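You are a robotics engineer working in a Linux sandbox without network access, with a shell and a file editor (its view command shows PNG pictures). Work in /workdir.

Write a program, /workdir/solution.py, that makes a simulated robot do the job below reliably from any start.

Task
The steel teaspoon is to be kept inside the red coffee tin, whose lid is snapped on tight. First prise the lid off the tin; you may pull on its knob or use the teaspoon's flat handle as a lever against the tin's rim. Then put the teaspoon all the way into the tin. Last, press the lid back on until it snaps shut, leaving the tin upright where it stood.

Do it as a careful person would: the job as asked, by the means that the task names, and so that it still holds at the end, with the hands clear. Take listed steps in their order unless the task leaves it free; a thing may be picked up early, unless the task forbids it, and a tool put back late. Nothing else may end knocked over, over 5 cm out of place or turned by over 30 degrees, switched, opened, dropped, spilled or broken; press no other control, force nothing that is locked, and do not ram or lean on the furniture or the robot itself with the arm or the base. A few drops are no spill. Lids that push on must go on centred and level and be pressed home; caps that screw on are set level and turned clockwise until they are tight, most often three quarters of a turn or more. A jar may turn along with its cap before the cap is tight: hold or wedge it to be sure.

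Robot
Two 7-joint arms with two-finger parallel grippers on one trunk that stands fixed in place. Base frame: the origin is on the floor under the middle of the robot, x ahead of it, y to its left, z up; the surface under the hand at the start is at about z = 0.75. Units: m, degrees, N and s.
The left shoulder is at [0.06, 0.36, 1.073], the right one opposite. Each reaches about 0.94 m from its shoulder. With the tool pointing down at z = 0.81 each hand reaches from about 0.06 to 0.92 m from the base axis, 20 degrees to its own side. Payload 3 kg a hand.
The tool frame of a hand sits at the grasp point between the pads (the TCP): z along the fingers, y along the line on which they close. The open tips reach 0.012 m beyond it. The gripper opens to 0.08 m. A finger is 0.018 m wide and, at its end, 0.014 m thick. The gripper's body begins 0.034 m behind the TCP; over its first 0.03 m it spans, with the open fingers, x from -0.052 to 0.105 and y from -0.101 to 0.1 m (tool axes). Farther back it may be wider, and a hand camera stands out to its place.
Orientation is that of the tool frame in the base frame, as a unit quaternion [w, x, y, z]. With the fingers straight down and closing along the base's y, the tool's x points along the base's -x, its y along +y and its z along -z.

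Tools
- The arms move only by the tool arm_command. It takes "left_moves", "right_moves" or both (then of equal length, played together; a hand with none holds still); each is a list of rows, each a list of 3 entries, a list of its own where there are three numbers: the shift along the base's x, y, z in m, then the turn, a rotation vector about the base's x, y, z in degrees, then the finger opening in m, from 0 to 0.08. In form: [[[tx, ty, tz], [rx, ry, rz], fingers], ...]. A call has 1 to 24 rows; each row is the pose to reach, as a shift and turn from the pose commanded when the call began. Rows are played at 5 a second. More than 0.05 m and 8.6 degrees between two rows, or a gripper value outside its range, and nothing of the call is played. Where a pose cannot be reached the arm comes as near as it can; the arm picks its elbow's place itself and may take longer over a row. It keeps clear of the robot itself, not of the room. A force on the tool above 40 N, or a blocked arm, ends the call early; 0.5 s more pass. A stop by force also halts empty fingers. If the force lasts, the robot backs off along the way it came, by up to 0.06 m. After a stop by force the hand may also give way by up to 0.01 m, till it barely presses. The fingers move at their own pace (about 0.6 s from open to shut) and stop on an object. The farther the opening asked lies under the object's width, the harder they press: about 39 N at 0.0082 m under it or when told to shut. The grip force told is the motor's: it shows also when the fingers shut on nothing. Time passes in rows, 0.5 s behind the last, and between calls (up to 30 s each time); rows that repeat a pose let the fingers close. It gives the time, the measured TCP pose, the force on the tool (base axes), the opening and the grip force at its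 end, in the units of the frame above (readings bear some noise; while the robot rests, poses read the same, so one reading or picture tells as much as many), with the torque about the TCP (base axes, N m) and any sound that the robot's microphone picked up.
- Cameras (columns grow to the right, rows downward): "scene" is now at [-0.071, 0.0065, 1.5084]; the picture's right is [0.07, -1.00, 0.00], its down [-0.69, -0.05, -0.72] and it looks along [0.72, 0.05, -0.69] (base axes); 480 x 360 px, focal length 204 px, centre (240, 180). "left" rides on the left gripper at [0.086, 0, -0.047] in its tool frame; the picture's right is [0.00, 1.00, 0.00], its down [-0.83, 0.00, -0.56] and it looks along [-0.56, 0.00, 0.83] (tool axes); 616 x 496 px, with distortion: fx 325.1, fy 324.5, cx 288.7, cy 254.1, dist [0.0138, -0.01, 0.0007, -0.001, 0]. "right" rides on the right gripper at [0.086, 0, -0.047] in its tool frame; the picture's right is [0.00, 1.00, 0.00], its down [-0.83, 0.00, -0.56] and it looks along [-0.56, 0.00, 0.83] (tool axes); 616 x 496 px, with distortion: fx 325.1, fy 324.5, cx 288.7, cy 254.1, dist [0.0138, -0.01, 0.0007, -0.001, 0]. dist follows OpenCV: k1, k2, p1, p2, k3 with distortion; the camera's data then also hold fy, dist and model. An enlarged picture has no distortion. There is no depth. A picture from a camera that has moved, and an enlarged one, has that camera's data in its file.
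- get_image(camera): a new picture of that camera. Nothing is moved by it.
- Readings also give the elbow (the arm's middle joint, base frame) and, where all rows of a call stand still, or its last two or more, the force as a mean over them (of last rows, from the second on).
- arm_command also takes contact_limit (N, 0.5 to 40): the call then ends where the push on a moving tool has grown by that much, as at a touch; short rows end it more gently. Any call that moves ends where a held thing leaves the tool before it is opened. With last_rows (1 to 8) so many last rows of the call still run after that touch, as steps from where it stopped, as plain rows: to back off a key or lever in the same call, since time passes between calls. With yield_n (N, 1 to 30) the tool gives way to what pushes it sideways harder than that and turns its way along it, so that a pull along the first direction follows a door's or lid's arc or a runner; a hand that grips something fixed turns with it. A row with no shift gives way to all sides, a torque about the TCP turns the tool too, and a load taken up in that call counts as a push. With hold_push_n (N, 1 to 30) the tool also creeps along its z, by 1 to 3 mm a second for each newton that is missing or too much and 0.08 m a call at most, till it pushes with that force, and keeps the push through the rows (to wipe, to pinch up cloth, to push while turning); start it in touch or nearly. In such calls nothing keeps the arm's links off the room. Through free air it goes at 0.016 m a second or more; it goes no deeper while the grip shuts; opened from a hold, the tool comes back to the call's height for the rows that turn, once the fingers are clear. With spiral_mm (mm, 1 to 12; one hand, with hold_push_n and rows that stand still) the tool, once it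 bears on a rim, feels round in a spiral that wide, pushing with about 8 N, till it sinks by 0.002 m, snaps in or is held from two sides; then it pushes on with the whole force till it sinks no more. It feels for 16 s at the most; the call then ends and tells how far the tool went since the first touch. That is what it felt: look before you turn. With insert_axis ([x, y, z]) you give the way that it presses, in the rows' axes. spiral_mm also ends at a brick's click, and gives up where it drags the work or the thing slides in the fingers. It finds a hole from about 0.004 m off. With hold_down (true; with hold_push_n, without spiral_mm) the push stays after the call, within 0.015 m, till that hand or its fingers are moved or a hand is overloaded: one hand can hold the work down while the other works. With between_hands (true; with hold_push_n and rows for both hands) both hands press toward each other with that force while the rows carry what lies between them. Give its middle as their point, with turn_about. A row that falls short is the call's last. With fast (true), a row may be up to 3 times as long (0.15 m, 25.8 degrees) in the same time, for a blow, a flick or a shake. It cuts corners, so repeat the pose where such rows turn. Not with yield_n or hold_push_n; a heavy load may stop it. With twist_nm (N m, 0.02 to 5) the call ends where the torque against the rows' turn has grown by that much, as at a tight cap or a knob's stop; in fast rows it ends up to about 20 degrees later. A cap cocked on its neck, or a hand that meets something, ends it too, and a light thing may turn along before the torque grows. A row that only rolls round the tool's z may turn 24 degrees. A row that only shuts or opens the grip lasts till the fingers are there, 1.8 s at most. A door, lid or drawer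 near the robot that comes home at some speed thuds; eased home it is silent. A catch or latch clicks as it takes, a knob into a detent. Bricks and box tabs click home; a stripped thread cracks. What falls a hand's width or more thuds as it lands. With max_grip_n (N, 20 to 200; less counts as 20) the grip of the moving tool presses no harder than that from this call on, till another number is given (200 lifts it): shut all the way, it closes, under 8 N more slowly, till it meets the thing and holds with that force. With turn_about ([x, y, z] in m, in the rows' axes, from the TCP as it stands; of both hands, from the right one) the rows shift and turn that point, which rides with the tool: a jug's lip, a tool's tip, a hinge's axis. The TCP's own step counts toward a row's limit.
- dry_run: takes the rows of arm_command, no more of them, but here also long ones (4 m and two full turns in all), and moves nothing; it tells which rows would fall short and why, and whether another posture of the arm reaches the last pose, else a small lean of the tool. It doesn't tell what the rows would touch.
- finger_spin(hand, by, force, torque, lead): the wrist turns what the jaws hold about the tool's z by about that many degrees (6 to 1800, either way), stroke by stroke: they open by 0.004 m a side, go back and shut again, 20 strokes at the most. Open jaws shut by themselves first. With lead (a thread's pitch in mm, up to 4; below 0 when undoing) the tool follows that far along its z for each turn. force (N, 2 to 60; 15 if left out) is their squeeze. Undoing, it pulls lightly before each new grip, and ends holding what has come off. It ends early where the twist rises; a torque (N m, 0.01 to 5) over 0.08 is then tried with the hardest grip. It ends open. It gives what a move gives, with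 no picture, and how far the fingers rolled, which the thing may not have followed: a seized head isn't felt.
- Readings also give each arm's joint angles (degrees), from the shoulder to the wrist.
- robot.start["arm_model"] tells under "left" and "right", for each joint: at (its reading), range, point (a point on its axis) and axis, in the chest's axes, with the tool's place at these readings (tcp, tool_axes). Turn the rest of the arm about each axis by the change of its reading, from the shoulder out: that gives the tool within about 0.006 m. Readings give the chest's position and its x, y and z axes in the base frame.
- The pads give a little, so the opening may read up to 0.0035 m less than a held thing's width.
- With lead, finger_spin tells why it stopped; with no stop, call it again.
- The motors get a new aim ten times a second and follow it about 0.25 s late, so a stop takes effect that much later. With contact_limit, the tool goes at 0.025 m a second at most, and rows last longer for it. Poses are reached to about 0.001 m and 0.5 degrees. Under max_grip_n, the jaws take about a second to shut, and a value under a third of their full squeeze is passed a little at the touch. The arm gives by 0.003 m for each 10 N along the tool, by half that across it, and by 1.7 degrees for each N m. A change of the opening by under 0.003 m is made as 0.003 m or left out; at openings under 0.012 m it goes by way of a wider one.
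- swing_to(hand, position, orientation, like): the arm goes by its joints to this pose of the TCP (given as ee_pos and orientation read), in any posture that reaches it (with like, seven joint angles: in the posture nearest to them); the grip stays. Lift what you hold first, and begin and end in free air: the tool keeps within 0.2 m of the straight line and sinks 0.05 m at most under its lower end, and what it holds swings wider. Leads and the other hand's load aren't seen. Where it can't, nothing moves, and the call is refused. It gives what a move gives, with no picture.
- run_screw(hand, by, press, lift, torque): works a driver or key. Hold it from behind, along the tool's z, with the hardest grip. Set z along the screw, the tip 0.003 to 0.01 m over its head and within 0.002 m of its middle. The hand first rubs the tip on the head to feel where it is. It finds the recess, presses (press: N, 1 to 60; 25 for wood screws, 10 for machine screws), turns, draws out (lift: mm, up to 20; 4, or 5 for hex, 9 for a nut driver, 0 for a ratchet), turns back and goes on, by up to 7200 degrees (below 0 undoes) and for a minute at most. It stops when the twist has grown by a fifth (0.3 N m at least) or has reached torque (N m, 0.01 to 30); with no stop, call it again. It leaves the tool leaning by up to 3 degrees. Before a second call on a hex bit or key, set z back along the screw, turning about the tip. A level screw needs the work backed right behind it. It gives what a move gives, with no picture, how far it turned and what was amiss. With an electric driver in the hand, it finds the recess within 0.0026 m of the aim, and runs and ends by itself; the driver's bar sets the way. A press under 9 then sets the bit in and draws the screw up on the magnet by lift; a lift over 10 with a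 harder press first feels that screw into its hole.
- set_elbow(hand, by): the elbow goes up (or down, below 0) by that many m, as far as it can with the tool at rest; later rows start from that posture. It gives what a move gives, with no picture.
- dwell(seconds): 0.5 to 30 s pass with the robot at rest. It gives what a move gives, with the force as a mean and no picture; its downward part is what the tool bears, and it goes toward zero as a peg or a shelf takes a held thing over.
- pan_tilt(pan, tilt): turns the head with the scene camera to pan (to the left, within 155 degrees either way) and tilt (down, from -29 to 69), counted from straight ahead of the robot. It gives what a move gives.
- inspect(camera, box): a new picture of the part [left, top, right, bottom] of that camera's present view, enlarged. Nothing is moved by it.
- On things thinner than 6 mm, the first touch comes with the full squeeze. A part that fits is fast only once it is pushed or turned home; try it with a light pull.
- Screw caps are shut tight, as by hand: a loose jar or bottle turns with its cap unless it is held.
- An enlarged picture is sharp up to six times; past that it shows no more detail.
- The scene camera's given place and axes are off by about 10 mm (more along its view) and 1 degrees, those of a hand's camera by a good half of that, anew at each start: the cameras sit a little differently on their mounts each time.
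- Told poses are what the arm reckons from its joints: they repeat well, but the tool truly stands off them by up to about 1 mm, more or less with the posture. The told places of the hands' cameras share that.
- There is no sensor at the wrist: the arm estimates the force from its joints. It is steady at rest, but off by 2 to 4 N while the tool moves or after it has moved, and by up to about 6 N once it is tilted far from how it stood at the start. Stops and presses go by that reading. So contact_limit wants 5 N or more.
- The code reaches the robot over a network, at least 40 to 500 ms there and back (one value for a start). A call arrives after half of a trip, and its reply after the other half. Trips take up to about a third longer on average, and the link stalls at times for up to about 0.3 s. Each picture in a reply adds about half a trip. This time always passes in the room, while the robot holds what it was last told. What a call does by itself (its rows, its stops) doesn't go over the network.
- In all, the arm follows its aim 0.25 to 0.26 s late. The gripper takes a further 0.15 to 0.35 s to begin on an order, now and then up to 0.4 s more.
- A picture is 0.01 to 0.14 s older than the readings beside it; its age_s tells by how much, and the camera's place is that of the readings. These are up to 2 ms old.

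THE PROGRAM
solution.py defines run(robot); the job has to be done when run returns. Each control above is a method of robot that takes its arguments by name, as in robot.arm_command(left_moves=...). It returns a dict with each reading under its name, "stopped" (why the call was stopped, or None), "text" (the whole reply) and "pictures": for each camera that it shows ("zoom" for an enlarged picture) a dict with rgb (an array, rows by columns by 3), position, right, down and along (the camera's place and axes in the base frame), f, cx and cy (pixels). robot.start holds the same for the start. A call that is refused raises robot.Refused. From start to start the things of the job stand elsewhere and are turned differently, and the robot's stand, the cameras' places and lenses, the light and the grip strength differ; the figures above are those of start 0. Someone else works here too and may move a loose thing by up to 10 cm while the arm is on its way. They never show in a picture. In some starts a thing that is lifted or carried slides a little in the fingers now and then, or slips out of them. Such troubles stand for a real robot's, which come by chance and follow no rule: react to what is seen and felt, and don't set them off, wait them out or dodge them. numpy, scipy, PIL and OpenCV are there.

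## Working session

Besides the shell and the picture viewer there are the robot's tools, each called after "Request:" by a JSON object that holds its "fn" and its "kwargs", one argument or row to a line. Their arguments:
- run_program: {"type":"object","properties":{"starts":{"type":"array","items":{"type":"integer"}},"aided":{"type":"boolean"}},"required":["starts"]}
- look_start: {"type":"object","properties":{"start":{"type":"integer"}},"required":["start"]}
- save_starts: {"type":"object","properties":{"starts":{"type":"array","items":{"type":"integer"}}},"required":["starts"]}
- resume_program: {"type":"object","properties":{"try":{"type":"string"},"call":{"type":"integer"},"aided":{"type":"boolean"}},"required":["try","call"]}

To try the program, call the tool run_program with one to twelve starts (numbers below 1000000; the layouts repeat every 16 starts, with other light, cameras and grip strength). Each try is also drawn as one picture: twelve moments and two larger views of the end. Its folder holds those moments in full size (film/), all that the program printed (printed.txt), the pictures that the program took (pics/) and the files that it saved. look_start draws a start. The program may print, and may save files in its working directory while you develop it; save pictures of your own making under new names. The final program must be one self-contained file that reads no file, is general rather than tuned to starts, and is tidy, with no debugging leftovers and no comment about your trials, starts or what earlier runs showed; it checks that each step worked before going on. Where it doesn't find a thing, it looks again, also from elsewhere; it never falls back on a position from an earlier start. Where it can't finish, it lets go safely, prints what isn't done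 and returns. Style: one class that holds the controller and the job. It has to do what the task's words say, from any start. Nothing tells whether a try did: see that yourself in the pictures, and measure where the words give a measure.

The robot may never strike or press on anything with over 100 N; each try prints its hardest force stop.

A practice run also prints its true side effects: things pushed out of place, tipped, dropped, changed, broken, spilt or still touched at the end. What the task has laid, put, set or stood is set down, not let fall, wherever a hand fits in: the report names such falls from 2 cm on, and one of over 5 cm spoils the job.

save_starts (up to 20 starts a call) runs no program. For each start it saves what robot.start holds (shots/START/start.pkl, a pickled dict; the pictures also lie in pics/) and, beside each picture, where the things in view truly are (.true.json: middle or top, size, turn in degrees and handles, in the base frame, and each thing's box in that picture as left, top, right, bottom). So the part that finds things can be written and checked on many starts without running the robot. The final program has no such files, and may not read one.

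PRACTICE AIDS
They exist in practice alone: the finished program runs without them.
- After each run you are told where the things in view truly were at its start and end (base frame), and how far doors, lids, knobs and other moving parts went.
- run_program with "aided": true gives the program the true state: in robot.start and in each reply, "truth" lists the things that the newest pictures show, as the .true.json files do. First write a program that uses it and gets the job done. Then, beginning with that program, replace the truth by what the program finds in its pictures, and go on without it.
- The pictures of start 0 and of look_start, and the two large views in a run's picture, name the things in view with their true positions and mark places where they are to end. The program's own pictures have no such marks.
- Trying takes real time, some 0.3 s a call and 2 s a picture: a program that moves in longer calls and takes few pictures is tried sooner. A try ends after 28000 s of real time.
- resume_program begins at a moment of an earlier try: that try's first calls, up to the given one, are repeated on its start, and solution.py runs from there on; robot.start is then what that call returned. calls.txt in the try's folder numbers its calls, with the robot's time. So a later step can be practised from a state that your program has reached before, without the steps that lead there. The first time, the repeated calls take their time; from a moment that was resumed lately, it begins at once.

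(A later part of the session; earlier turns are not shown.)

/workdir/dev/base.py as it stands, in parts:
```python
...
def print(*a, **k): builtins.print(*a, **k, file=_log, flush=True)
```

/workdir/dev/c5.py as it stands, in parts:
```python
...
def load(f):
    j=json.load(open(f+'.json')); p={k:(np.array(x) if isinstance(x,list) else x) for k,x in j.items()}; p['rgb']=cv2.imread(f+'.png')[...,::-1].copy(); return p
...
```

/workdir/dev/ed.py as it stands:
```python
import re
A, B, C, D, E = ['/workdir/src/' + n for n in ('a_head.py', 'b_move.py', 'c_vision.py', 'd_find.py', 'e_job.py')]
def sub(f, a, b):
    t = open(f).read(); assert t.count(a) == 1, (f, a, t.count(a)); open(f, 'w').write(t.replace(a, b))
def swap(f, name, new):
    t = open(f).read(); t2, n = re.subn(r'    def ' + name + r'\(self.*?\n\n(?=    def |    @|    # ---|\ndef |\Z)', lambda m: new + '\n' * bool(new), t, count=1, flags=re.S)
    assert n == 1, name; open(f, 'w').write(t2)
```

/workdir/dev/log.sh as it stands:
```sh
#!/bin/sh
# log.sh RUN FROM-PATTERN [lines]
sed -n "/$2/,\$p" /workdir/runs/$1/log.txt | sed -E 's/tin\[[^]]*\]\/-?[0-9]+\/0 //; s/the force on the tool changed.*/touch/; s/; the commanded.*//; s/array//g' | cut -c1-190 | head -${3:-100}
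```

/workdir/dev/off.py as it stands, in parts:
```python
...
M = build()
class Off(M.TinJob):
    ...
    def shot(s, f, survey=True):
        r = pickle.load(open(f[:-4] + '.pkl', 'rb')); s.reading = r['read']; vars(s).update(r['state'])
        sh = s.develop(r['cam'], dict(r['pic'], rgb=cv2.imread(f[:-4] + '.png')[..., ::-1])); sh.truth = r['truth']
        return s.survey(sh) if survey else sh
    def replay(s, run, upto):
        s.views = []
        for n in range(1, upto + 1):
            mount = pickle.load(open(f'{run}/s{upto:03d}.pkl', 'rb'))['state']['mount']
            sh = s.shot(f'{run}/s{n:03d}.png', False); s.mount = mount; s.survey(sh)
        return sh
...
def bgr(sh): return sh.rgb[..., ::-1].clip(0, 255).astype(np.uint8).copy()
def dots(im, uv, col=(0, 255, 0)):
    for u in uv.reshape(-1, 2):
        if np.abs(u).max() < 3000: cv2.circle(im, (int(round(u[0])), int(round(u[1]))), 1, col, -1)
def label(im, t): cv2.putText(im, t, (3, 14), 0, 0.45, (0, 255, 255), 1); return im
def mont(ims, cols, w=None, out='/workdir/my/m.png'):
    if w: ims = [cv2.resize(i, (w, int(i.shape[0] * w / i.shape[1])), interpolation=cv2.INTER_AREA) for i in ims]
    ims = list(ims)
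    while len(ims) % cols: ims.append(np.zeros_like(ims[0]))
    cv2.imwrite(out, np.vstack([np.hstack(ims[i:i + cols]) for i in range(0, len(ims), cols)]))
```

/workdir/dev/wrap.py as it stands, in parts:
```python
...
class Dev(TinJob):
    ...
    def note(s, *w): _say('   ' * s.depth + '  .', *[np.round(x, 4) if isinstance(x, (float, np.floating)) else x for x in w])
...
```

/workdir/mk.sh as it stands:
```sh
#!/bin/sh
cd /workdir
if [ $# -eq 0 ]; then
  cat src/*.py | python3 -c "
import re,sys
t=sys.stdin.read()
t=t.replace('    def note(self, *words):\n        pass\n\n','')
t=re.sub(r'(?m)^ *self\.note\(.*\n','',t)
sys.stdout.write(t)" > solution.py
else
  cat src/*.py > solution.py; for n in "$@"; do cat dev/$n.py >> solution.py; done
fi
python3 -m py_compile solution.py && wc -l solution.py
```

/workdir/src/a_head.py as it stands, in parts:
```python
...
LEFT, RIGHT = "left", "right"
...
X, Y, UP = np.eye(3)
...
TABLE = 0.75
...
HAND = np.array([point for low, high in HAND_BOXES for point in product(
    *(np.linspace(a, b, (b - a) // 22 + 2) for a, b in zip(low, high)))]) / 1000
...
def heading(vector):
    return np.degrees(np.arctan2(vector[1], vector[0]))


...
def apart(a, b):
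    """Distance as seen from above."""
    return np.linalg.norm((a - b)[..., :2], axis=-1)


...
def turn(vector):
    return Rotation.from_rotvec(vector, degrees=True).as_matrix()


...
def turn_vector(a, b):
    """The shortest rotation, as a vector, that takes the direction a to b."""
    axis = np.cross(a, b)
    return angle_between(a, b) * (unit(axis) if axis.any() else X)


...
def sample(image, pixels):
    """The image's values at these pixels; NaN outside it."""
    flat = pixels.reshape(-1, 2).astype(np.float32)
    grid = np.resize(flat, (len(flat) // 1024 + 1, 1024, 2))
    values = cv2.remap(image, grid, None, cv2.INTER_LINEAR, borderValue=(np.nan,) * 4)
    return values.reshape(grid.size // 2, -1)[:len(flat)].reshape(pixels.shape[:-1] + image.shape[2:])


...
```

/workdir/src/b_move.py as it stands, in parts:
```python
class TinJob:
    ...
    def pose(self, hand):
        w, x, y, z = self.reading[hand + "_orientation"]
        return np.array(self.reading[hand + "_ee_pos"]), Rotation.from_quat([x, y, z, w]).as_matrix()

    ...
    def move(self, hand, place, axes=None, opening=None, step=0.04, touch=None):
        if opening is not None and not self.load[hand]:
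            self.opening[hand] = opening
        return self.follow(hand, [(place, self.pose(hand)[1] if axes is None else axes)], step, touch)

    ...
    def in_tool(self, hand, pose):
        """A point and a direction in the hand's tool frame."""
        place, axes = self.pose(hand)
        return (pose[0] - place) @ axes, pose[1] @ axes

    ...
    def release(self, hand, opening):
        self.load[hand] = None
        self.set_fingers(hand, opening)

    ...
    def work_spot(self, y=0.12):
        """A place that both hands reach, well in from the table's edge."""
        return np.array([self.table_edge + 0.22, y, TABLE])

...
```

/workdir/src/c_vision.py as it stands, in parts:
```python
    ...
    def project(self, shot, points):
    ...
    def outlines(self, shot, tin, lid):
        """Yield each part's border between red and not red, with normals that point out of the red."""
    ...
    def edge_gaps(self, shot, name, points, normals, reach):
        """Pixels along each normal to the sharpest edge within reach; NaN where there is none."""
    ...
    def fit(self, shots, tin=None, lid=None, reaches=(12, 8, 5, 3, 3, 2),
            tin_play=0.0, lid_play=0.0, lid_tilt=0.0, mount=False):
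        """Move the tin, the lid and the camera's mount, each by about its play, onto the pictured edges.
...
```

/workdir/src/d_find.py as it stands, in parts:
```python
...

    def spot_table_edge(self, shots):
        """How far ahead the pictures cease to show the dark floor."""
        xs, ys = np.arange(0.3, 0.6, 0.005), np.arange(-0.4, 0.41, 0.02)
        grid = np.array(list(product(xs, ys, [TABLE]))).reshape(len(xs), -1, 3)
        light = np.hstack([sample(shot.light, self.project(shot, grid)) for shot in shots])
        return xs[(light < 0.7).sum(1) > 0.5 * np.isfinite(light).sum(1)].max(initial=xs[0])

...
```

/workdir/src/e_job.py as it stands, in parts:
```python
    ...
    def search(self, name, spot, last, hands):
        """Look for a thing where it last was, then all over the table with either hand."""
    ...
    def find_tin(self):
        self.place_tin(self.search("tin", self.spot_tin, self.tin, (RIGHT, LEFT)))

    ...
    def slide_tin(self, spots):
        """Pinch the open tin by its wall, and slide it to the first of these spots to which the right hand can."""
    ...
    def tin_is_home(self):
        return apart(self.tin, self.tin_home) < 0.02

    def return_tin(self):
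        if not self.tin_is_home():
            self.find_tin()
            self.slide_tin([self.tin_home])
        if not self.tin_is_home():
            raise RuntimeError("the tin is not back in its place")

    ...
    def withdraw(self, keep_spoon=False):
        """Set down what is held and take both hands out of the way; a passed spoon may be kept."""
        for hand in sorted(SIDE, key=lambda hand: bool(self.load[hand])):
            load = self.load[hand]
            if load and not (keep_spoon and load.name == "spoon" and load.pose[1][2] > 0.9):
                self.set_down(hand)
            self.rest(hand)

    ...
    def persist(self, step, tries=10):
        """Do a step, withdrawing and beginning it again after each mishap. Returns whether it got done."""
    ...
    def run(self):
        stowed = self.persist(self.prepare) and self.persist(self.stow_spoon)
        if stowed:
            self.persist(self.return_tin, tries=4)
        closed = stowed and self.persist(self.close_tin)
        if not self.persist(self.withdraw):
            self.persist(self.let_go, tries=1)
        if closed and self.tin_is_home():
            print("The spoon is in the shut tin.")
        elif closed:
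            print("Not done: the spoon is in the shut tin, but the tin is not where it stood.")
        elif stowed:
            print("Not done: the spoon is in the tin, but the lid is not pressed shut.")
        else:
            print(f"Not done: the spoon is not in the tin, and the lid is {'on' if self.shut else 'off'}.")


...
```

```bash
cd /workdir; for s in 123 124; do grep -E "shot|\. lid|unwind|again|pass" runs/039_start$s/log.txt | sed -E 's/ oon\[[^]]*\]\/-?[0-9]+\/[0-9]+//; s/tin\[[^]]*\]\/-?[0-9]+\/0 //; s/array//g' | cut -c1-140 | sed -n 6,40p; echo; done
```

```text
              . shot 6 right #8 [ 0.6977 -0.0516  0.9884] lid[0.697, -0.052, 0.893]/-151/0
              . shot 7 right #11 [ 0.6982 -0.0505  0.9137] lid[0.697, -0.052, 0.893]/-151/0
           . shot 8 right #14 [ 0.6986 -0.0507  0.949 ] lid[0.697, -0.051, 0.928]/-151/0
        . shot 9 right #19 [ 0.5642 -0.2796  0.8621] lid[0.566, -0.28, 0.772]/-31/0
        . lid (([ 0.5655, -0.2798,  0.7503]), ([-0.0084, -0.0033,  1.    ])) 0.9432
           . shot 10 left #23 [0.6925 0.1129 1.0908] lid[0.566, -0.28, 0.772]/-31/0
           . shot 11 left #25 [0.4501 0.1031 1.0902] lid[0.566, -0.28, 0.772]/-31/0
           . shot 12 left #28 [0.5146 0.0374 0.8386] lid[0.566, -0.28, 0.772]/-31/0
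           . shot 13 left #31 [0.5103 0.0394 0.7642] lid[0.566, -0.28, 0.772]/-31/0
   pass_spoon t=55 #33
        . pass [0.605 0.12  0.85 ]
        . unwind left [-132.3, 33.4, 139.5, 135.3, -22.1, 72.3, 18.9]
        . shot 14 right #46 [ 0.6583 -0.0709  1.0405] lid[0.566, -0.28, 0.772]/-31/0
     . shot 15 right #58 [ 0.6542 -0.0726  0.9854] lid[0.566, -0.28, 0.772]/-31/0
        . shot 16 right #61 [ 0.6438 -0.079   1.0898] lid[0.566, -0.28, 0.772]/-31/0
        . shot 17 right #63 [ 0.505  -0.2893  1.0902] lid[0.566, -0.28, 0.772]/-31/0
        . lid (([ 0.5685, -0.2803,  0.7488]), ([0.0021, 0.0016, 1.    ])) 0.8946
           . shot 18 right #66 [ 0.5685 -0.2796  0.8669] lid[0.566, -0.28, 0.772]/-31/0
           . lid (([ 0.5667, -0.2799,  0.7505]), ([-0.0047,  0.0007,  1.    ])) 0.9539
           . shot 19 right #69 [ 0.567  -0.2805  0.7932] lid[0.566, -0.28, 0.772]/-31/0
           . lid (([ 0.5671, -0.2795,  0.7501]), ([-0.0026,  0.0008,  1.    ])) 0.9356
        . shot 20 right #72 [ 0.5659 -0.2804  0.8276] lid[0.565, -0.28, 0.806]/-31/0
        . shot 21 right #76 [ 0.6981 -0.0533  0.9539] lid[0.697, -0.053, 0.932]/-14/1
        . shot 22 right #78 [ 0.697  -0.0523  0.9397] lid[0.697, -0.052, 0.919]/-14/1
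        . shot 23 right #89 [ 0.6433 -0.0778  1.0901] lid[0.697, -0.052, 0.892]/-14/0

              . shot 6 right #8 [ 0.6329 -0.172   0.9882] lid[0.634, -0.173, 0.893]/24/0
              . shot 7 right #11 [ 0.6348 -0.1731  0.9129] lid[0.634, -0.173, 0.893]/24/0
           . shot 8 right #14 [ 0.6349 -0.1736  0.9482] lid[0.634, -0.173, 0.928]/24/0
        . shot 9 right #19 [ 0.6201 -0.3817  0.8622] lid[0.62, -0.381, 0.772]/54/0
        . lid (([ 0.62  , -0.3801,  0.7496]), ([-0.0012,  0.0015,  1.    ])) 0.9598
           . shot 10 left #23 [0.5041 0.1714 1.0905] lid[0.62, -0.381, 0.772]/54/0
           . shot 11 left #27 [0.5606 0.146  0.8379] lid[0.62, -0.381, 0.772]/54/0
           . shot 12 left #30 [0.5554 0.1487 0.7636] lid[0.62, -0.381, 0.772]/54/0
   pass_spoon t=47 #32
        . pass [0.7  0.12 0.85]
        . shot 13 right #45 [ 0.5927 -0.1858  1.0407] lid[0.62, -0.381, 0.772]/54/0
     . shot 14 right #57 [ 0.5888 -0.1871  0.9844] lid[0.62, -0.381, 0.772]/54/0
        . shot 15 right #60 [ 0.5768 -0.1911  1.0906] lid[0.62, -0.381, 0.772]/54/0
        . shot 16 right #62 [ 0.5599 -0.3781  1.0897] lid[0.62, -0.381, 0.772]/54/0
        . lid (([ 0.6206, -0.3814,  0.7502]), ([ 0.0026, -0.0031,  1.    ])) 0.898
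           . shot 17 right #65 [ 0.6204 -0.3813  0.8681] lid[0.62, -0.381, 0.772]/54/0
           . lid (([ 0.6206, -0.3809,  0.7496]), ([ 0.0011, -0.0057,  1.    ])) 0.9631
           . shot 18 right #68 [ 0.6205 -0.3811  0.7917] lid[0.62, -0.381, 0.772]/54/0
           . lid (([ 0.6213, -0.3811,  0.7501]), ([ 0.0077, -0.0032,  1.    ])) 0.9359
        . shot 19 right #71 [ 0.6206 -0.3808  0.8268] lid[0.62, -0.38, 0.807]/54/0
        . shot 20 right #75 [ 0.6322 -0.1742  0.9526] lid[0.632, -0.174, 0.932]/89/2
        . shot 21 right #77 [ 0.6339 -0.1739  0.9385] lid[0.634, -0.173, 0.918]/90/1
        . shot 22 right #88 [ 0.5776 -0.1906  1.0897] lid[0.634, -0.173, 0.893]/89/0
```

```bash
cd /workdir/dev; cat > t27.py <<'E'
from off import *
J=Off(); d='/workdir/runs/039_start123'
J.table_edge=0.385
sh=J.replay(d,8); J.table_edge=pickle.load(open(f'{d}/s008.pkl','rb'))['state']['table_edge']; print(J.table_edge)
from types import SimpleNamespace as NS
J.load['right']=NS(name='lid',pose=J.in_tool('right',J.lid),footing=None)
axes=J.pose('right')[1]; place=np.array([0.565,-0.28,0.792])
body=place+M.HAND@axes.T; pts=body[body[:,2]<0.86]; pts=pts[pts[:,0]>J.table_edge+.01]
for v in J.views: pts=pts[M.sample(v.bare,J.project(v,pts))==0]
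print(pts)
ims=[]
for n,v in enumerate(J.views[:6]):
    im=cv2.imread(f'{d}/s{n+1:03d}.png'); im[v.bare==0]//=3; dots(im,J.project(v,pts)); ims.append(im)
mont(ims,3,480)
E
sed -i 's/^J.table_edge=0.385/J.table_edge=0.385; _s=J.survey\ndef sv(sh): J.table_edge=0.385; return _s(sh)\nJ.survey=sv/' t27.py; python3 t27.py
```

```text
0.38500000000000006
[[ 0.476  -0.292   0.8567]
 [ 0.476  -0.292   0.8413]
 [ 0.476  -0.292   0.826 ]
 [ 0.4583 -0.3006  0.8567]
 [ 0.4583 -0.3005  0.8413]]
```

View /workdir/my/m.png

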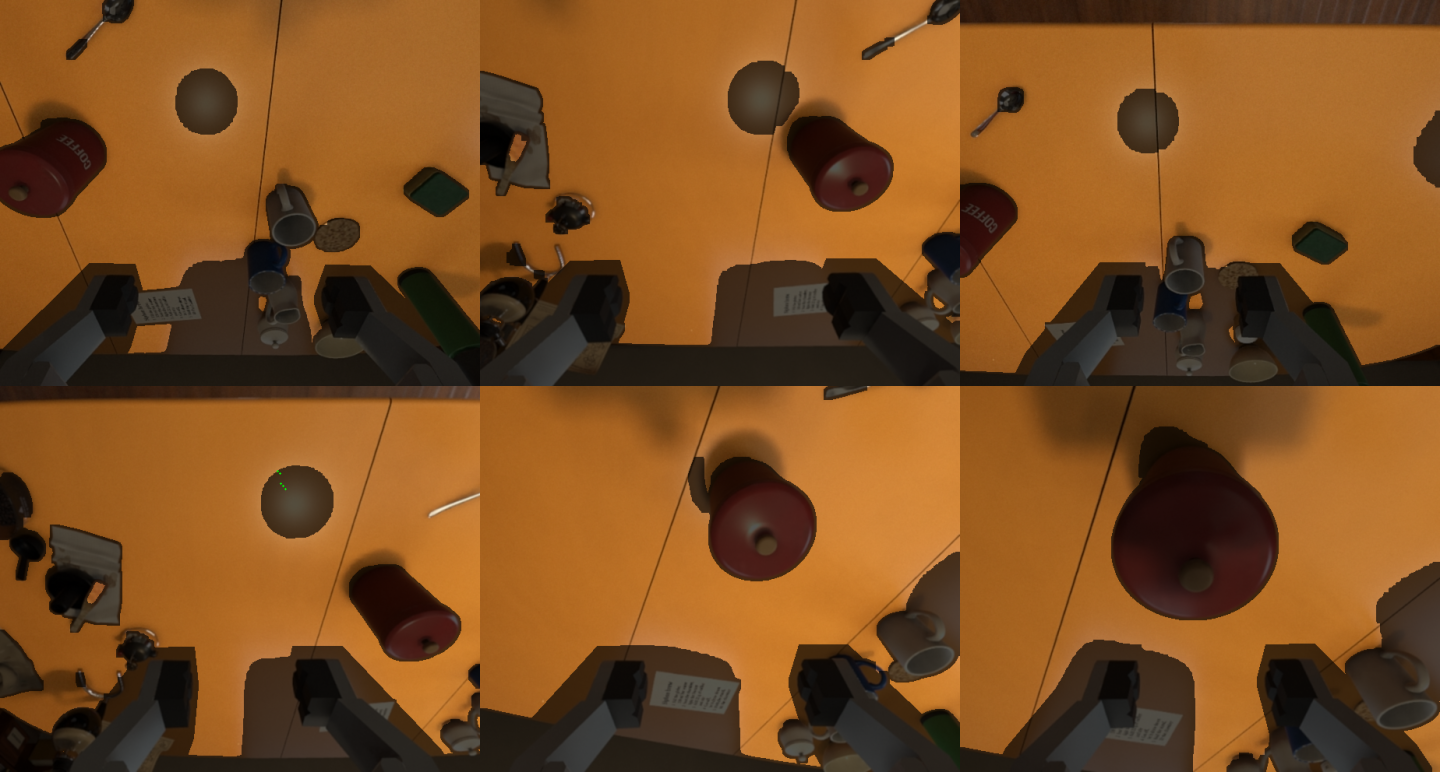

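```bash
cd /workdir; cat dev/invert.py; cat > dev/brink.py <<'E'
# stage: the spoon is laid with its handle over the table's edge, then the job goes on
_take = Dev.take_spoon
def _take2(s):
    _take(s)
    if getattr(s, 'staged', 0): return
    rng = np.random.default_rng(int(s.reading['clock'] * 1000))
    foot, level = s.load[LEFT].footing
    yaw = rng.uniform(-50, 50)
    axes = s.pose(LEFT)[1]; axes = turn(turn_vector(axes @ level, UP)) @ axes
    axes = turn((yaw - heading(axes @ s.load[LEFT].pose[1])) * UP) @ axes
    inside = rng.uniform(-0.008, 0.012)
    place = np.array([s.table_edge + inside, rng.uniform(0.0, 0.2), TABLE]) - axes @ foot
    s.move(LEFT, place + 0.02 * UP, axes); s.move(LEFT, place + 0.001 * UP, axes, step=0.003)
    s.staged = 1; s.release(LEFT, 0.03); s.note('STAGED', inside, yaw); s.move(LEFT, place + 0.07 * UP, step=0.01)
    raise RuntimeError('staged overhang')
Dev.take_spoon = _take2
E
./mk.sh wrap brink
```

```text
def _stage_invert(s):
    s.find_tin(); s.take_lid()
    facing = {h: attitude(-90 * sd, 78) for h, sd in SIDE.items()}
    s.travel(RIGHT, LID_PASS - facing[RIGHT] @ s.load[RIGHT].pose[0], facing[RIGHT])
    o, a = s.lid
    axes = turn(turn_vector(facing[LEFT][:, 2], a)) @ facing[LEFT]
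    place = o + 0.001 * a + (LID_RADIUS - 0.001) * axes[:, 1] * np.sign(-axes[0, 1])
    s.travel(LEFT, place - 0.05 * a, axes, 0.024); s.move(LEFT, place, axes, step=0.01)
    s.grip(LEFT, 'lid', 0.0006, 0.01)
    s.load[LEFT].footing = s.in_tool(LEFT, (o + KNOB_TOP * a, -a))
    s.release(RIGHT, 0.05); s.move(RIGHT, s.pose(RIGHT)[0] - 0.06 * facing[RIGHT][:, 2]); s.rest(RIGHT)
    s.set_down(LEFT); s.rest(LEFT)
    s.note('STAGED')
_open = Dev.open_tin
def _open2(s):
    if not getattr(s, 'staged', 0):
        s.staged = 1; _stage_invert(s)
    return _open(s)
Dev.open_tin = _open2
1340 solution.py
```

Request:
{"fn": "run_program", "kwargs": {
  "starts": [87,83,90,91,92,99],
  "aided": true
}}

```text
start 87: the program ran to its end; ended at 693 s after 383 calls; force stops 0; side effects: coffee tin was pushed out of place; picture: runs/040_start87/film.png
truly, at the start (base frame, m): red coffee tin middle [0.674, -0.112, 0.817], turned -147.0 degrees; teaspoon middle [0.652, 0.106, 0.757], turned 109.0 degrees; coffee tin lid middle [0.674, -0.112, 0.893], turned -147.0 degrees
truly, at the end (base frame, m): red coffee tin middle [0.587, -0.158, 0.817], turned -146.0 degrees; teaspoon middle [0.471, 0.229, 0.73], turned -39.0 degrees; coffee tin lid middle [0.62, -0.32, 0.772], turned -117.0 degrees
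truly, parts that move: gas knob turns from 0 (shut) to 120 (open) degrees: 0 at the start, 0 to 0 on the way, 0 at the end; igniter button slides from 0 (shut) to 4 (open) mm: -0 at the start, -0 to -0 on the way, -0 at the end
Mishap: staged overhang.
Mishap: the spoon is nowhere to be seen.
Mishap: the spoon is nowhere to be seen.
Mishap: the spoon is nowhere to be seen.
Mishap: the spoon is nowhere to be seen.
Mishap: the spoon is nowhere to be seen.
Mishap: the spoon is nowhere to be seen.
Mishap: the spoon is nowhere to be seen.
Mishap: the spoon is nowhere to be seen.
Mishap: the spoon is nowhere to be seen.
Not done: the spoon is not in the tin, and the lid is off.
t=693 calls=383 shots=132 cpu=40

start 83: the program ran to its end; ended at 273 s after 150 calls; force stops 0; side effects: none; picture: runs/040_start83/film.png
truly, at the start (base frame, m): red coffee tin middle [0.687, -0.034, 0.817], turned 179.0 degrees; teaspoon middle [0.638, 0.092, 0.757], turned -22.0 degrees; coffee tin lid middle [0.687, -0.034, 0.893], turned 179.0 degrees
truly, at the end (base frame, m): red coffee tin middle [0.687, -0.034, 0.817], turned 179.0 degrees; teaspoon middle [0.687, -0.034, 0.806], turned 49.0 degrees
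truly, parts that move: gas knob turns from 0 (shut) to 120 (open) degrees: 0 at the start, 0 to 0 on the way, 0 at the end
Mishap: the spoon is not where it was.
Mishap: staged overhang.
The spoon is in the shut tin.
t=273 calls=150 shots=36 cpu=11

start 90: the program ran to its end; ended at 277 s after 156 calls; force stops 0; side effects: none; picture: runs/040_start90/film.png
truly, at the start (base frame, m): red coffee tin middle [0.819, -0.147, 0.817], turned 33.0 degrees; teaspoon middle [0.56, 0.041, 0.757], turned -43.0 degrees
truly, at the end (base frame, m): red coffee tin middle [0.819, -0.147, 0.817], turned 33.0 degrees; teaspoon middle [0.81, -0.153, 0.815], turned 27.0 degrees
truly, parts that move: gas knob turns from 0 (shut) to 120 (open) degrees: 0 at the start, 0 to 0 on the way, 0 at the end; igniter button slides from 0 (shut) to 4 (open) mm: -0 at the start, -0 to -0 on the way, -0 at the end
Mishap: the spoon is not where it was.
Mishap: staged overhang.
The spoon is in the shut tin.
t=277 calls=156 shots=37 cpu=12

start 91: the program ran to its end; ended at 679 s after 384 calls; force stops 0; side effects: coffee tin was pushed out of place; picture: runs/040_start91/film.png
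truly, at the start (base frame, m): red coffee tin middle [0.697, -0.052, 0.817], turned -151.0 degrees; teaspoon middle [0.508, 0.042, 0.757], turned 123.0 degrees; coffee tin lid middle [0.697, -0.052, 0.893], turned -151.0 degrees; mug middle [0.8, 0.35, 0.797], turned -160.0 degrees
truly, at the end (base frame, m): red coffee tin middle [0.591, -0.049, 0.817], turned -154.0 degrees; teaspoon middle [0.37, 0.159, 0.728], turned -8.0 degrees; coffee tin lid middle [0.58, -0.26, 0.772], turned -152.0 degrees
truly, parts that move: gas knob turns from 0 (shut) to 120 (open) degrees: 0 at the start, 0 to 0 on the way, 0 at the end; igniter button slides from 0 (shut) to 4 (open) mm: -0 at the start, -0 to -0 on the way, -0 at the end
Mishap: staged overhang.
Mishap: the spoon is nowhere to be seen.
Mishap: the spoon is nowhere to be seen.
Mishap: the spoon is nowhere to be seen.
Mishap: the spoon is nowhere to be seen.
Mishap: the spoon is nowhere to be seen.
Mishap: the spoon is nowhere to be seen.
Mishap: the spoon is nowhere to be seen.
Mishap: the spoon is nowhere to be seen.
Mishap: the spoon is nowhere to be seen.
Not done: the spoon is not in the tin, and the lid is off.
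t=679 calls=384 shots=132 cpu=41

start 92: the program ran to its end; ended at 267 s after 131 calls; force stops 0; side effects: none; picture: runs/040_start92/film.png
truly, at the start (base frame, m): red coffee tin middle [0.634, -0.173, 0.817], turned 24.0 degrees; teaspoon middle [0.559, 0.148, 0.757], turned -34.0 degrees; coffee tin lid middle [0.634, -0.173, 0.893], turned 24.0 degrees
truly, at the end (base frame, m): red coffee tin middle [0.634, -0.173, 0.817], turned 24.0 degrees; teaspoon middle [0.633, -0.171, 0.806], turned 27.0 degrees; coffee tin lid middle [0.633, -0.173, 0.892], turned 29.0 degrees
truly, parts that move: gas knob turns from 0 (shut) to 120 (open) degrees: 0 at the start, 0 to 0 on the way, 0 at the end; igniter button slides from 0 (shut) to 4 (open) mm: -0 at the start, -0 to -0 on the way, -0 at the end
Mishap: staged overhang.
The spoon is in the shut tin.
t=267 calls=131 shots=31 cpu=9

start 99: the program ran to its end; ended at 214 s after 118 calls; force stops 0; side effects: none; picture: runs/040_start99/film.png
truly, at the start (base frame, m): red coffee tin middle [0.687, -0.034, 0.817], turned 179.0 degrees; teaspoon middle [0.638, 0.092, 0.757], turned -22.0 degrees; coffee tin lid middle [0.687, -0.034, 0.893], turned 179.0 degrees
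truly, at the end (base frame, m): red coffee tin middle [0.687, -0.034, 0.817], turned 179.0 degrees; teaspoon middle [0.673, -0.04, 0.817], turned 25.0 degrees
truly, parts that move: gas knob turns from 0 (shut) to 120 (open) degrees: 0 at the start, 0 to 0 on the way, 0 at the end
Mishap: staged overhang.
The spoon is in the shut tin.
t=214 calls=118 shots=28 cpu=8
```

```bash
cd /workdir/dev; cat > e18.py <<'E'
from ed import *
sub(E,'''        return apart(self.tin, self.tin_home) < 0.02
''','''        return self.tin_home is None or apart(self.tin, self.tin_home) < 0.02
''')
sub(E,'''        if not self.tin_is_home():
            self.find_tin()
            self.slide_tin([self.tin_home])
''','''        if not self.tin_is_home():
            self.withdraw()
            self.find_tin()
            self.slide_tin([self.tin_home])
''')
sub(E,'''        if stowed:
            self.persist(self.return_tin, tries=4)
''','''        self.persist(self.return_tin, tries=4)
''')
sub(E,'''        if closed and self.tin_is_home():
            print("The spoon is in the shut tin.")
        elif closed:
            print("Not done: the spoon is in the shut tin, but the tin is not where it stood.")
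''','''        if not self.tin_is_home():
            print("Not done: the tin is not where it stood.")
        if closed:
            print("The spoon is in the shut tin.")
''')
t=open('invert.py').read().replace('LID_PASS','s.work_spot(0.06) + 0.3 * UP'); open('invert.py','w').write(t)
E
python3 e18.py; cd ..; ./mk.sh wrap invert
```

```text
1343 solution.py
```

Request:
{"fn": "run_program", "kwargs": {
  "starts": [87,84,91,92,80,98],
  "aided": true
}}

```text
start 87: the program ran to its end; ended at 117 s after 72 calls; force stops 0; side effects: none; picture: runs/041_start87/film.png
truly, at the start (base frame, m): red coffee tin middle [0.674, -0.112, 0.817], turned -147.0 degrees; teaspoon middle [0.652, 0.106, 0.757], turned 109.0 degrees; coffee tin lid middle [0.674, -0.112, 0.893], turned -147.0 degrees
truly, at the end (base frame, m): red coffee tin middle [0.674, -0.112, 0.817], turned -147.0 degrees; teaspoon middle [0.652, 0.106, 0.757], turned 109.0 degrees
Mishap: the lid slipped out of the left hand.
Mishap: no hand gets at the lid.
Mishap: no hand gets at the lid.
Mishap: no hand gets at the lid.
Mishap: no hand gets at the lid.
Mishap: no hand gets at the lid.
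Mishap: no hand gets at the lid.
Mishap: no hand gets at the lid.
Mishap: no hand gets at the lid.
Mishap: no hand gets at the lid.
Not done: the spoon is not in the tin, and the lid is off.
t=117 calls=72 shots=26 cpu=6

start 84: the program ran to its end; ended at 244 s after 132 calls; force stops 0; side effects: none; picture: runs/041_start84/film.png
truly, at the start (base frame, m): red coffee tin middle [0.776, -0.119, 0.817], turned 176.0 degrees; teaspoon middle [0.591, 0.087, 0.757], turned 78.0 degrees; coffee tin lid middle [0.776, -0.119, 0.893], turned 176.0 degrees
truly, at the end (base frame, m): red coffee tin middle [0.776, -0.119, 0.817], turned 176.0 degrees; coffee tin lid middle [0.776, -0.119, 0.893], turned -60.0 degrees
truly, parts that move: igniter button slides from 0 (shut) to 4 (open) mm: -0 at the start, -0 to -0 on the way, -0 at the end
The spoon is in the shut tin.
t=244 calls=132 shots=28 cpu=8

start 91: the program ran to its end; ended at 247 s after 135 calls; force stops 0; side effects: none; picture: runs/041_start91/film.png
truly, at the start (base frame, m): red coffee tin middle [0.697, -0.052, 0.817], turned -151.0 degrees; teaspoon middle [0.508, 0.042, 0.757], turned 123.0 degrees; coffee tin lid middle [0.697, -0.052, 0.893], turned -151.0 degrees; mug middle [0.8, 0.35, 0.797], turned -160.0 degrees
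truly, at the end (base frame, m): red coffee tin middle [0.697, -0.052, 0.817], turned -151.0 degrees; coffee tin lid middle [0.696, -0.052, 0.892], turned -175.0 degrees
The spoon is in the shut tin.
t=247 calls=135 shots=28 cpu=8

start 92: the program ran to its end; ended at 303 s after 141 calls; force stops 0; side effects: none; picture: runs/041_start92/film.png
truly, at the start (base frame, m): red coffee tin middle [0.634, -0.173, 0.817], turned 24.0 degrees; teaspoon middle [0.559, 0.148, 0.757], turned -34.0 degrees; coffee tin lid middle [0.634, -0.173, 0.893], turned 24.0 degrees
truly, at the end (base frame, m): red coffee tin middle [0.634, -0.173, 0.817], turned 24.0 degrees; coffee tin lid middle [0.633, -0.173, 0.892], turned 25.0 degrees
The spoon is in the shut tin.
t=303 calls=141 shots=30 cpu=9

start 80: the program ran to its end; ended at 277 s after 176 calls; force stops 0; side effects: none; picture: runs/041_start80/film.png
truly, at the start (base frame, m): red coffee tin middle [0.844, -0.033, 0.817], turned -160.0 degrees; teaspoon middle [0.803, 0.192, 0.757], turned 145.0 degrees; coffee tin lid middle [0.844, -0.033, 0.893], turned -160.0 degrees
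truly, at the end (base frame, m): red coffee tin middle [0.844, -0.033, 0.817], turned -159.0 degrees
truly, parts that move: gas knob turns from 0 (shut) to 120 (open) degrees: 0 at the start, 0 to 0 on the way, 0 at the end; igniter button slides from 0 (shut) to 4 (open) mm: -0 at the start, -0 to -0 on the way, -0 at the end
Mishap: the lid does not go on.
The spoon is in the shut tin.
t=277 calls=176 shots=45 cpu=12

start 98: the program ran to its end; ended at 313 s after 143 calls; force stops 0; side effects: none; picture: runs/041_start98/film.png
truly, at the start (base frame, m): red coffee tin middle [0.77, -0.003, 0.817], turned 33.0 degrees; teaspoon middle [0.559, 0.118, 0.757], turned 122.0 degrees; coffee tin lid middle [0.77, -0.003, 0.893], turned 33.0 degrees
truly, at the end (base frame, m): red coffee tin middle [0.77, -0.003, 0.817], turned 33.0 degrees
The spoon is in the shut tin.
t=312 calls=143 shots=31 cpu=9
```

```bash
cd /workdir; dev/log.sh 041_start87 "grip t.* left" 32 | sed -E 's/ oon\[[^]]*\]\/-?[0-9]+\/[0-9]+//'; echo ......; dev/log.sh 041_start80 "close_tin" 75 | sed -E 's/ oon\[[^]]*\]\/-?[0-9]+\/[0-9]+//' | grep -v "tin still"
```

```text
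   grip t=30 #19 left lid 0.0006 0.01
     . width 0.0022
   set_down t=40 #24 left
        . #25 stopped in row 15 (left hand): the held thing left the tool
        . !!! the lid slipped out of the left hand ('left', ([0.7404, 0.145 , 0.9091]), 0.0) ('right', ([ 0.4804, -0.3606,  1.123 ]), 0.0403)
withdraw t=44 #25
stow_spoon t=48 #27
   open_tin t=48 #27
      search t=48 #27 tin
           . shot 9 right #29 [ 0.6197 -0.1329  1.09  ] lid[0.773, 0.103, 0.773]/112/149
           . tin still [ 0.674  -0.1113  0.75  ] 0.8985
      search t=50 #29 lid
           . shot 10 right #31 [0.6078 0.0422 1.0898] lid[0.773, 0.103, 0.773]/112/149
           . lid (([0.7853, 0.1029, 0.788 ]), ([-0.5137,  0.154 , -0.844 ])) 0.9141
      take_lid t=52 #31
         turn_lid_over t=52 #31
            approach t=52 #31 lid
                 . !!! no hand gets at the lid ('left', ([0.4802, 0.3601, 1.1234]), 0.04) ('right', ([0.6078, 0.0422, 1.0898]), 0.0603)
withdraw t=52 #31
stow_spoon t=56 #32
   open_tin t=56 #32
      search t=56 #32 tin
           . shot 11 right #34 [ 0.6182 -0.134   1.09  ] lid[0.773, 0.103, 0.773]/112/149
           . tin still [ 0.6747 -0.1103  0.75  ] 0.882
      search t=58 #34 lid
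           . shot 12 right #36 [0.6327 0.0059 1.0892] lid[0.773, 0.103, 0.773]/112/149
           . lid (([0.7849, 0.1012, 0.7889]), ([-0.5139,  0.1424, -0.846 ])) 0.8818
      take_lid t=59 #36
         turn_lid_over t=59 #36
            approach t=59 #36 lid
                 . !!! no hand gets at the lid ('left', ([0.4801, 0.36  , 1.1237]), 0.04) ('right', ([0.6327, 0.0059, 1.0892]), 0.0603)
withdraw t=59 #36
......
close_tin t=131 #74
   search t=131 #74 tin
        . shot 18 right #77 [ 0.6876 -0.0986  1.0891] lid[0.651, -0.059, 0.772]/93/180
   search t=138 #77 lid
        . shot 19 right #79 [ 0.5984 -0.0878  1.0904] lid[0.651, -0.059, 0.772]/93/180
        . lid (([ 0.6509, -0.0602,  0.7931]), ([-0.125 , -0.0115, -0.9921])) 0.5175
        . shot 20 right #81 [ 0.6935 -0.1118  1.0911] lid[0.651, -0.059, 0.772]/93/180
        . lid (([ 0.651 , -0.0597,  0.7902]), ([ 0.0486,  0.0238, -0.9985])) 0.5924
        . shot 21 right #83 [ 0.4491 -0.1023  1.0891] lid[0.651, -0.059, 0.772]/93/180
        . lid (([ 0.6529, -0.0607,  0.7895]), ([-0.0478, -0.0084, -0.9988])) 0.9165
   take_lid t=143 #83
      turn_lid_over t=143 #83
         approach t=143 #83 lid
              . shot 22 right #86 [ 0.6327 -0.0115  0.8634] lid[0.651, -0.059, 0.772]/93/180
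              . lid (([ 0.6514, -0.0596,  0.7928]), ([-0.0246,  0.0097, -0.9997])) 0.9524
              . shot 23 right #89 [ 0.6279 -0.0123  0.7924] lid[0.651, -0.059, 0.772]/93/180
              . lid (([ 0.6515, -0.0595,  0.7932]), ([-0.0178, -0.0157, -0.9997])) 0.9484
         grip t=150 #89 right lid 0.0006 0.01
           . width 0.0015
         approach t=159 #92 lid
              . shot 24 left #95 [0.6543 0.1744 1.0258] lid[0.652, 0.083, 1.046]/176/101
              . held lid [0.6543 0.0588 1.0518] [-0.0228  0.9784 -0.2054] 0.8457
              . shot 25 left #98 [0.6538 0.101  1.0428] lid[0.652, 0.082, 1.046]/176/101
              . held lid [0.6543 0.0585 1.0513] [-0.0109  0.9794 -0.2015] 0.7853
         grip t=168 #98 left lid 0.014 0.026
           . width 0.0193
         set_down t=174 #101 left
              . #105 stopped in row 11 (left hand): touch
           . shot 26 left #108 [ 0.6285 -0.0606  0.8629] lid[0.629, -0.06, 0.772]/-157/0
           . lid (([ 0.6301, -0.0598,  0.7502]), ([ 0.0055, -0.0019,  1.    ])) 0.9281
      approach t=189 #108 lid
           . shot 27 right #113 [ 0.6297 -0.0598  0.8675] lid[0.629, -0.06, 0.772]/-157/0
           . lid (([ 0.6287, -0.0598,  0.7495]), ([0.0134, 0.0046, 0.9999])) 0.946
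           . shot 28 right #116 [ 0.6289 -0.0597  0.7915] lid[0.629, -0.06, 0.772]/-157/0
           . lid (([ 0.6288, -0.0598,  0.7501]), ([ 0.0045, -0.0046,  1.    ])) 0.8855
      grip t=203 #116 right lid 0.014 0.026
        . width 0.0193
        . shot 29 right #119 [ 0.6289 -0.06    0.8262] lid[0.629, -0.06, 0.807]/-157/0
        . held lid [ 0.6287 -0.0597  0.7845] [ 0.0203 -0.0017  0.9998] 0.8814
   seat_lid t=207 #119
        . shot 30 right #123 [ 0.8437 -0.0352  0.9515] lid[0.844, -0.035, 0.932]/-162/1
        . held lid [ 0.8434 -0.0356  0.9073] [0.1192 0.0324 0.9923] 0.8412
        . seat [ -0.1999  -2.5106 157.2557] [ 6.8279  1.8569 56.8572]
        . shot 31 right #125 [ 0.8388 -0.0341  0.9407] lid[0.842, -0.034, 0.921]/-162/8
        . held lid [ 0.8437 -0.0332  0.8981] [-0.0512 -0.0009  0.9987] 0.8257
        . seat [  0.4159  -0.1303 148.1142] [-2.9352 -0.0537 57.2205]
        . shot 32 right #127 [ 0.8399 -0.0339  0.9398] lid[0.842, -0.033, 0.92]/-162/5
        . held lid [ 0.8425 -0.0332  0.8967] [0.0358 0.0108 0.9993] 0.8637
        . seat [ -1.0153  -0.1874 146.706 ] [ 2.0532  0.6185 57.2556]
        . shot 33 right #129 [ 0.8401 -0.0341  0.9399] lid[0.843, -0.033, 0.921]/-162/7
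        . held lid [ 0.8407 -0.0326  0.8983] [0.0437 0.0026 0.999 ] 0.8181
        . seat [ -2.5533   0.6496 148.2806] [ 2.5055  0.1467 57.2408]
        . shot 34 right #131 [ 0.8408 -0.0351  0.9391] lid[0.844, -0.034, 0.92]/-162/10
        . held lid [ 0.8407 -0.033   0.8951] [0.0987 0.0196 0.9949] 0.7606
        . seat [ -2.8677  -0.2653 145.1133] [ 5.6564  1.1251 57.0048]
        . shot 35 right #133 [ 0.839  -0.0361  0.9397] lid[0.844, -0.035, 0.921]/-162/16
        . held lid [ 0.8402 -0.034   0.8994] [0.089  0.0955 0.9914] 0.6629
        . seat [ -3.1425  -1.4824 149.3935] [ 5.0985  5.4691 56.8058]
        . shot 36 right #135 [ 0.8383 -0.038   0.9378] lid[0.845, -0.035, 0.92]/-162/22
        . held lid [ 0.8512 -0.032   0.8964] [-0.0258  0.0357  0.999 ] 0.6061
        . seat [  8.0493   1.4303 146.3529] [-1.476   2.0473 57.2402]
        . shot 37 right #137 [ 0.8323 -0.0413  0.9385] tin[0.842, -0.035, 0.82]/-160/2 lid[0.839, -0.037, 0.92]/-162/22
        . held lid [ 0.8451 -0.0331  0.8994] [-0.3008 -0.1971  0.9331] 0.8094
        . seat [  6.4885   4.0578 149.4154] [-17.2352 -11.2946  53.462 ]
        . !!! the lid does not go on ('left', ([0.4795, 0.36  , 1.122 ]), 0.0394) ('right', ([ 0.8381, -0.0373,  0.9384]), 0.0193)
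withdraw t=220 #138
```

```bash
cd /workdir/dev; cat > t28.py <<'E'
from off import *
J=Off(); ims=[]
for f in sys.argv[1:]:
    sh=J.shot('/workdir/runs/'+f+'.png'); 
    T=sh.truth['coffee tin lid']
    lid=J.fit([sh], J.tin, J.lid, (30, 20, 12, 8, 5, 3, 3, 2), lid_play=0.003, lid_tilt=5)[1]
    im=bgr(sh)
    for name,p,n in J.outlines(sh,J.tin,J.lid): dots(im,J.project(sh,p),(255,0,0))
    for name,p,n in J.outlines(sh,J.tin,lid):
        g=J.edge_gaps(sh,name,p,n,2); dots(im,J.project(sh,p[np.isfinite(g)])); dots(im,J.project(sh,p[~np.isfinite(g)]),(0,255,255))
    print(f,J.lid,lid,T['centre'],T['tilt'])
    r=cv2.applyColorMap((np.nan_to_num(sh.red)*500+50).clip(0,255).astype(np.uint8),cv2.COLORMAP_JET)
    ims+= [label(im,f),r]
mont(ims,4,400)
E
python3 t28.py 041_start80/s029 041_start80/s030 041_start80/s031 041_start80/s032 037_start80/s020 037_start80/s021
```

```text
041_start80/s029 (array([ 0.6287, -0.06  ,  0.7847]), array([ 0.0073, -0.0063,  1.    ])) (array([ 0.6287, -0.0597,  0.7845]), array([ 0.0203, -0.0017,  0.9998])) [0.629, -0.06, 0.807] 0
041_start80/s030 (array([ 0.8442, -0.0347,  0.9098]), array([ 0.0039, -0.0071,  1.    ])) (array([ 0.8434, -0.0356,  0.9073]), array([0.1192, 0.0324, 0.9923])) [0.844, -0.035, 0.932] 1
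041_start80/s031 (array([ 0.8438, -0.0331,  0.8968]), array([-0.0021,  0.002 ,  1.    ])) (array([ 0.8437, -0.0332,  0.8981]), array([-0.0512, -0.0009,  0.9987])) [0.842, -0.034, 0.921] 8
041_start80/s032 (array([ 0.8425, -0.0331,  0.897 ]), array([0.0027, 0.0014, 1.    ])) (array([ 0.8425, -0.0332,  0.8967]), array([0.0358, 0.0108, 0.9993])) [0.842, -0.033, 0.92] 5
037_start80/s020 (array([ 0.8434, -0.0348,  0.9095]), array([0.0034, 0.0043, 1.    ])) (array([ 0.8427, -0.0347,  0.9086]), array([-0.0011,  0.005 ,  1.    ])) [0.843, -0.035, 0.931] 1
037_start80/s021 (array([ 0.8426, -0.033 ,  0.8974]), array([-0.0026,  0.0026,  1.    ])) (array([ 0.8428, -0.0333,  0.8978]), array([-0.0035,  0.0019,  1.    ])) [0.843, -0.033, 0.92] 1
```

View /workdir/my/m.png

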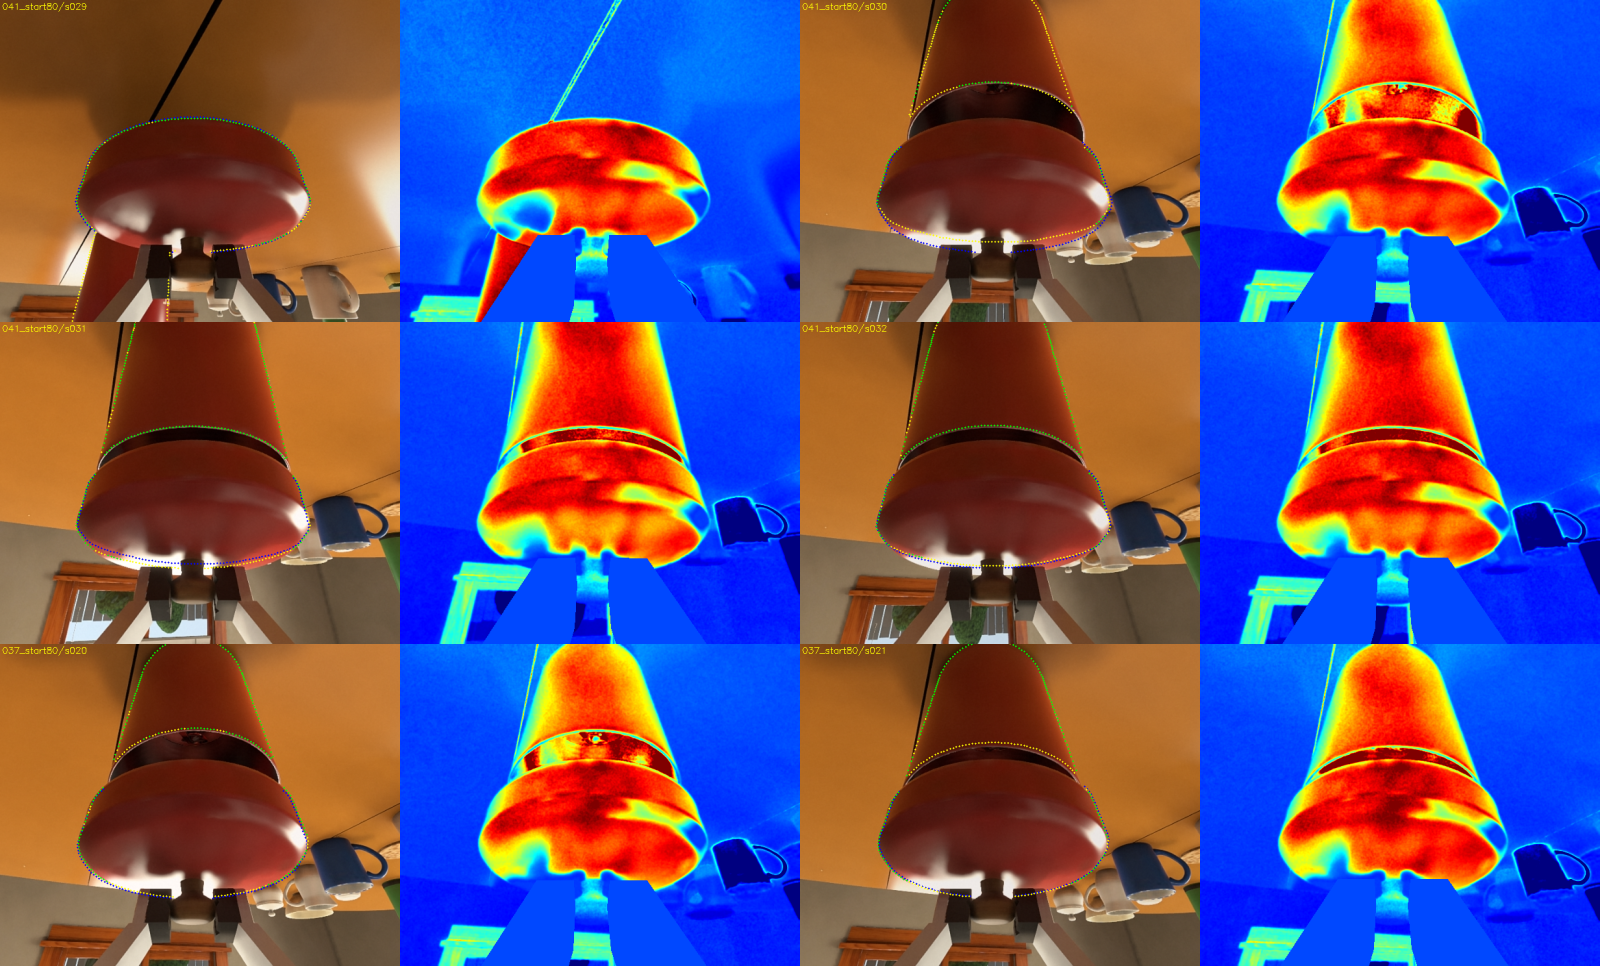

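```bash
cd /workdir/dev; cat > t29.py <<'E'
import glob,re,numpy as np
for f in sorted(glob.glob('/workdir/runs/0[34]*/log.txt')):
    L=open(f).read().split('\n'); seqs=[]; cur=None; tr=None
    for l in L:
        if 'seat_lid' in l: cur=[]; seqs.append(cur)
        m=re.search(r'shot (\d+).*lid\[([^\]]*)\]/(-?\d+)/(\d+)',l)
        if m: tr=(int(m[1]),int(m[4]))
        m=re.search(r'\. seat \[([^\]]*)\] \[([^\]]*)\]',l)
        if m and cur is not None and tr:
            a=np.array(m[1].split(),float); b=np.array(m[2].split(),float)
            cur.append((tr[0],tr[1],round(float(np.hypot(*b[:2])),1),round(float(np.hypot(*a[:2])),1)))
    for c in seqs:
        if len(c)>2 or any(x[1]>2 or x[2]>2 for x in c): print(f.split('/')[-2],' '.join('s%d:true%d/est%.1f/off%.1f'%x for x in c))
print(sum(open(f).read().count('seat_lid') for f in glob.glob('/workdir/runs/0[34]*/log.txt')))
E
python3 t29.py
```

```text
030_start16 s33:true3/est2.0/off1.7 s34:true1/est0.3/off0.7
032_start43 s38:true5/est4.5/off3.2 s39:true1/est0.1/off0.8
032_start47 s37:true4/est4.2/off2.3 s38:true1/est0.7/off0.2
033_start45 s40:true3/est2.8/off2.8 s41:true1/est0.7/off0.4
033_start60 s78:true9/est8.4/off5.6 s79:true1/est0.1/off0.6 s80:true1/est0.1/off0.3
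033_start61 s37:true8/est7.4/off5.7 s38:true1/est0.5/off1.0
034_start43 s19:true3/est3.0/off1.3 s20:true1/est0.1/off0.7
035_start49 s26:true5/est4.7/off5.4 s27:true0/est0.1/off0.6
035_start58 s32:true3/est2.5/off2.3 s33:true1/est0.1/off0.6
036_start55 s40:true7/est6.3/off4.2 s41:true1/est0.1/off0.9
037_start81 s20:true2/est2.3/off3.2 s21:true0/est0.3/off0.4
038_start94 s26:true3/est2.9/off2.0 s27:true1/est0.5/off0.9
038_start97 s20:true2/est2.5/off1.0 s21:true0/est0.2/off0.8
039_start120 s25:true4/est3.8/off3.1 s26:true1/est0.6/off0.1
041_start80 s30:true1/est7.1/off2.5 s31:true8/est2.9/off0.4 s32:true5/est2.1/off1.0 s33:true7/est2.5/off2.6 s34:true10/est5.8/off2.9 s35:true16/est7.5/off3.5 s36:true22/est2.5/off8.2 s37:true22/est20.6/off7.7
109
```

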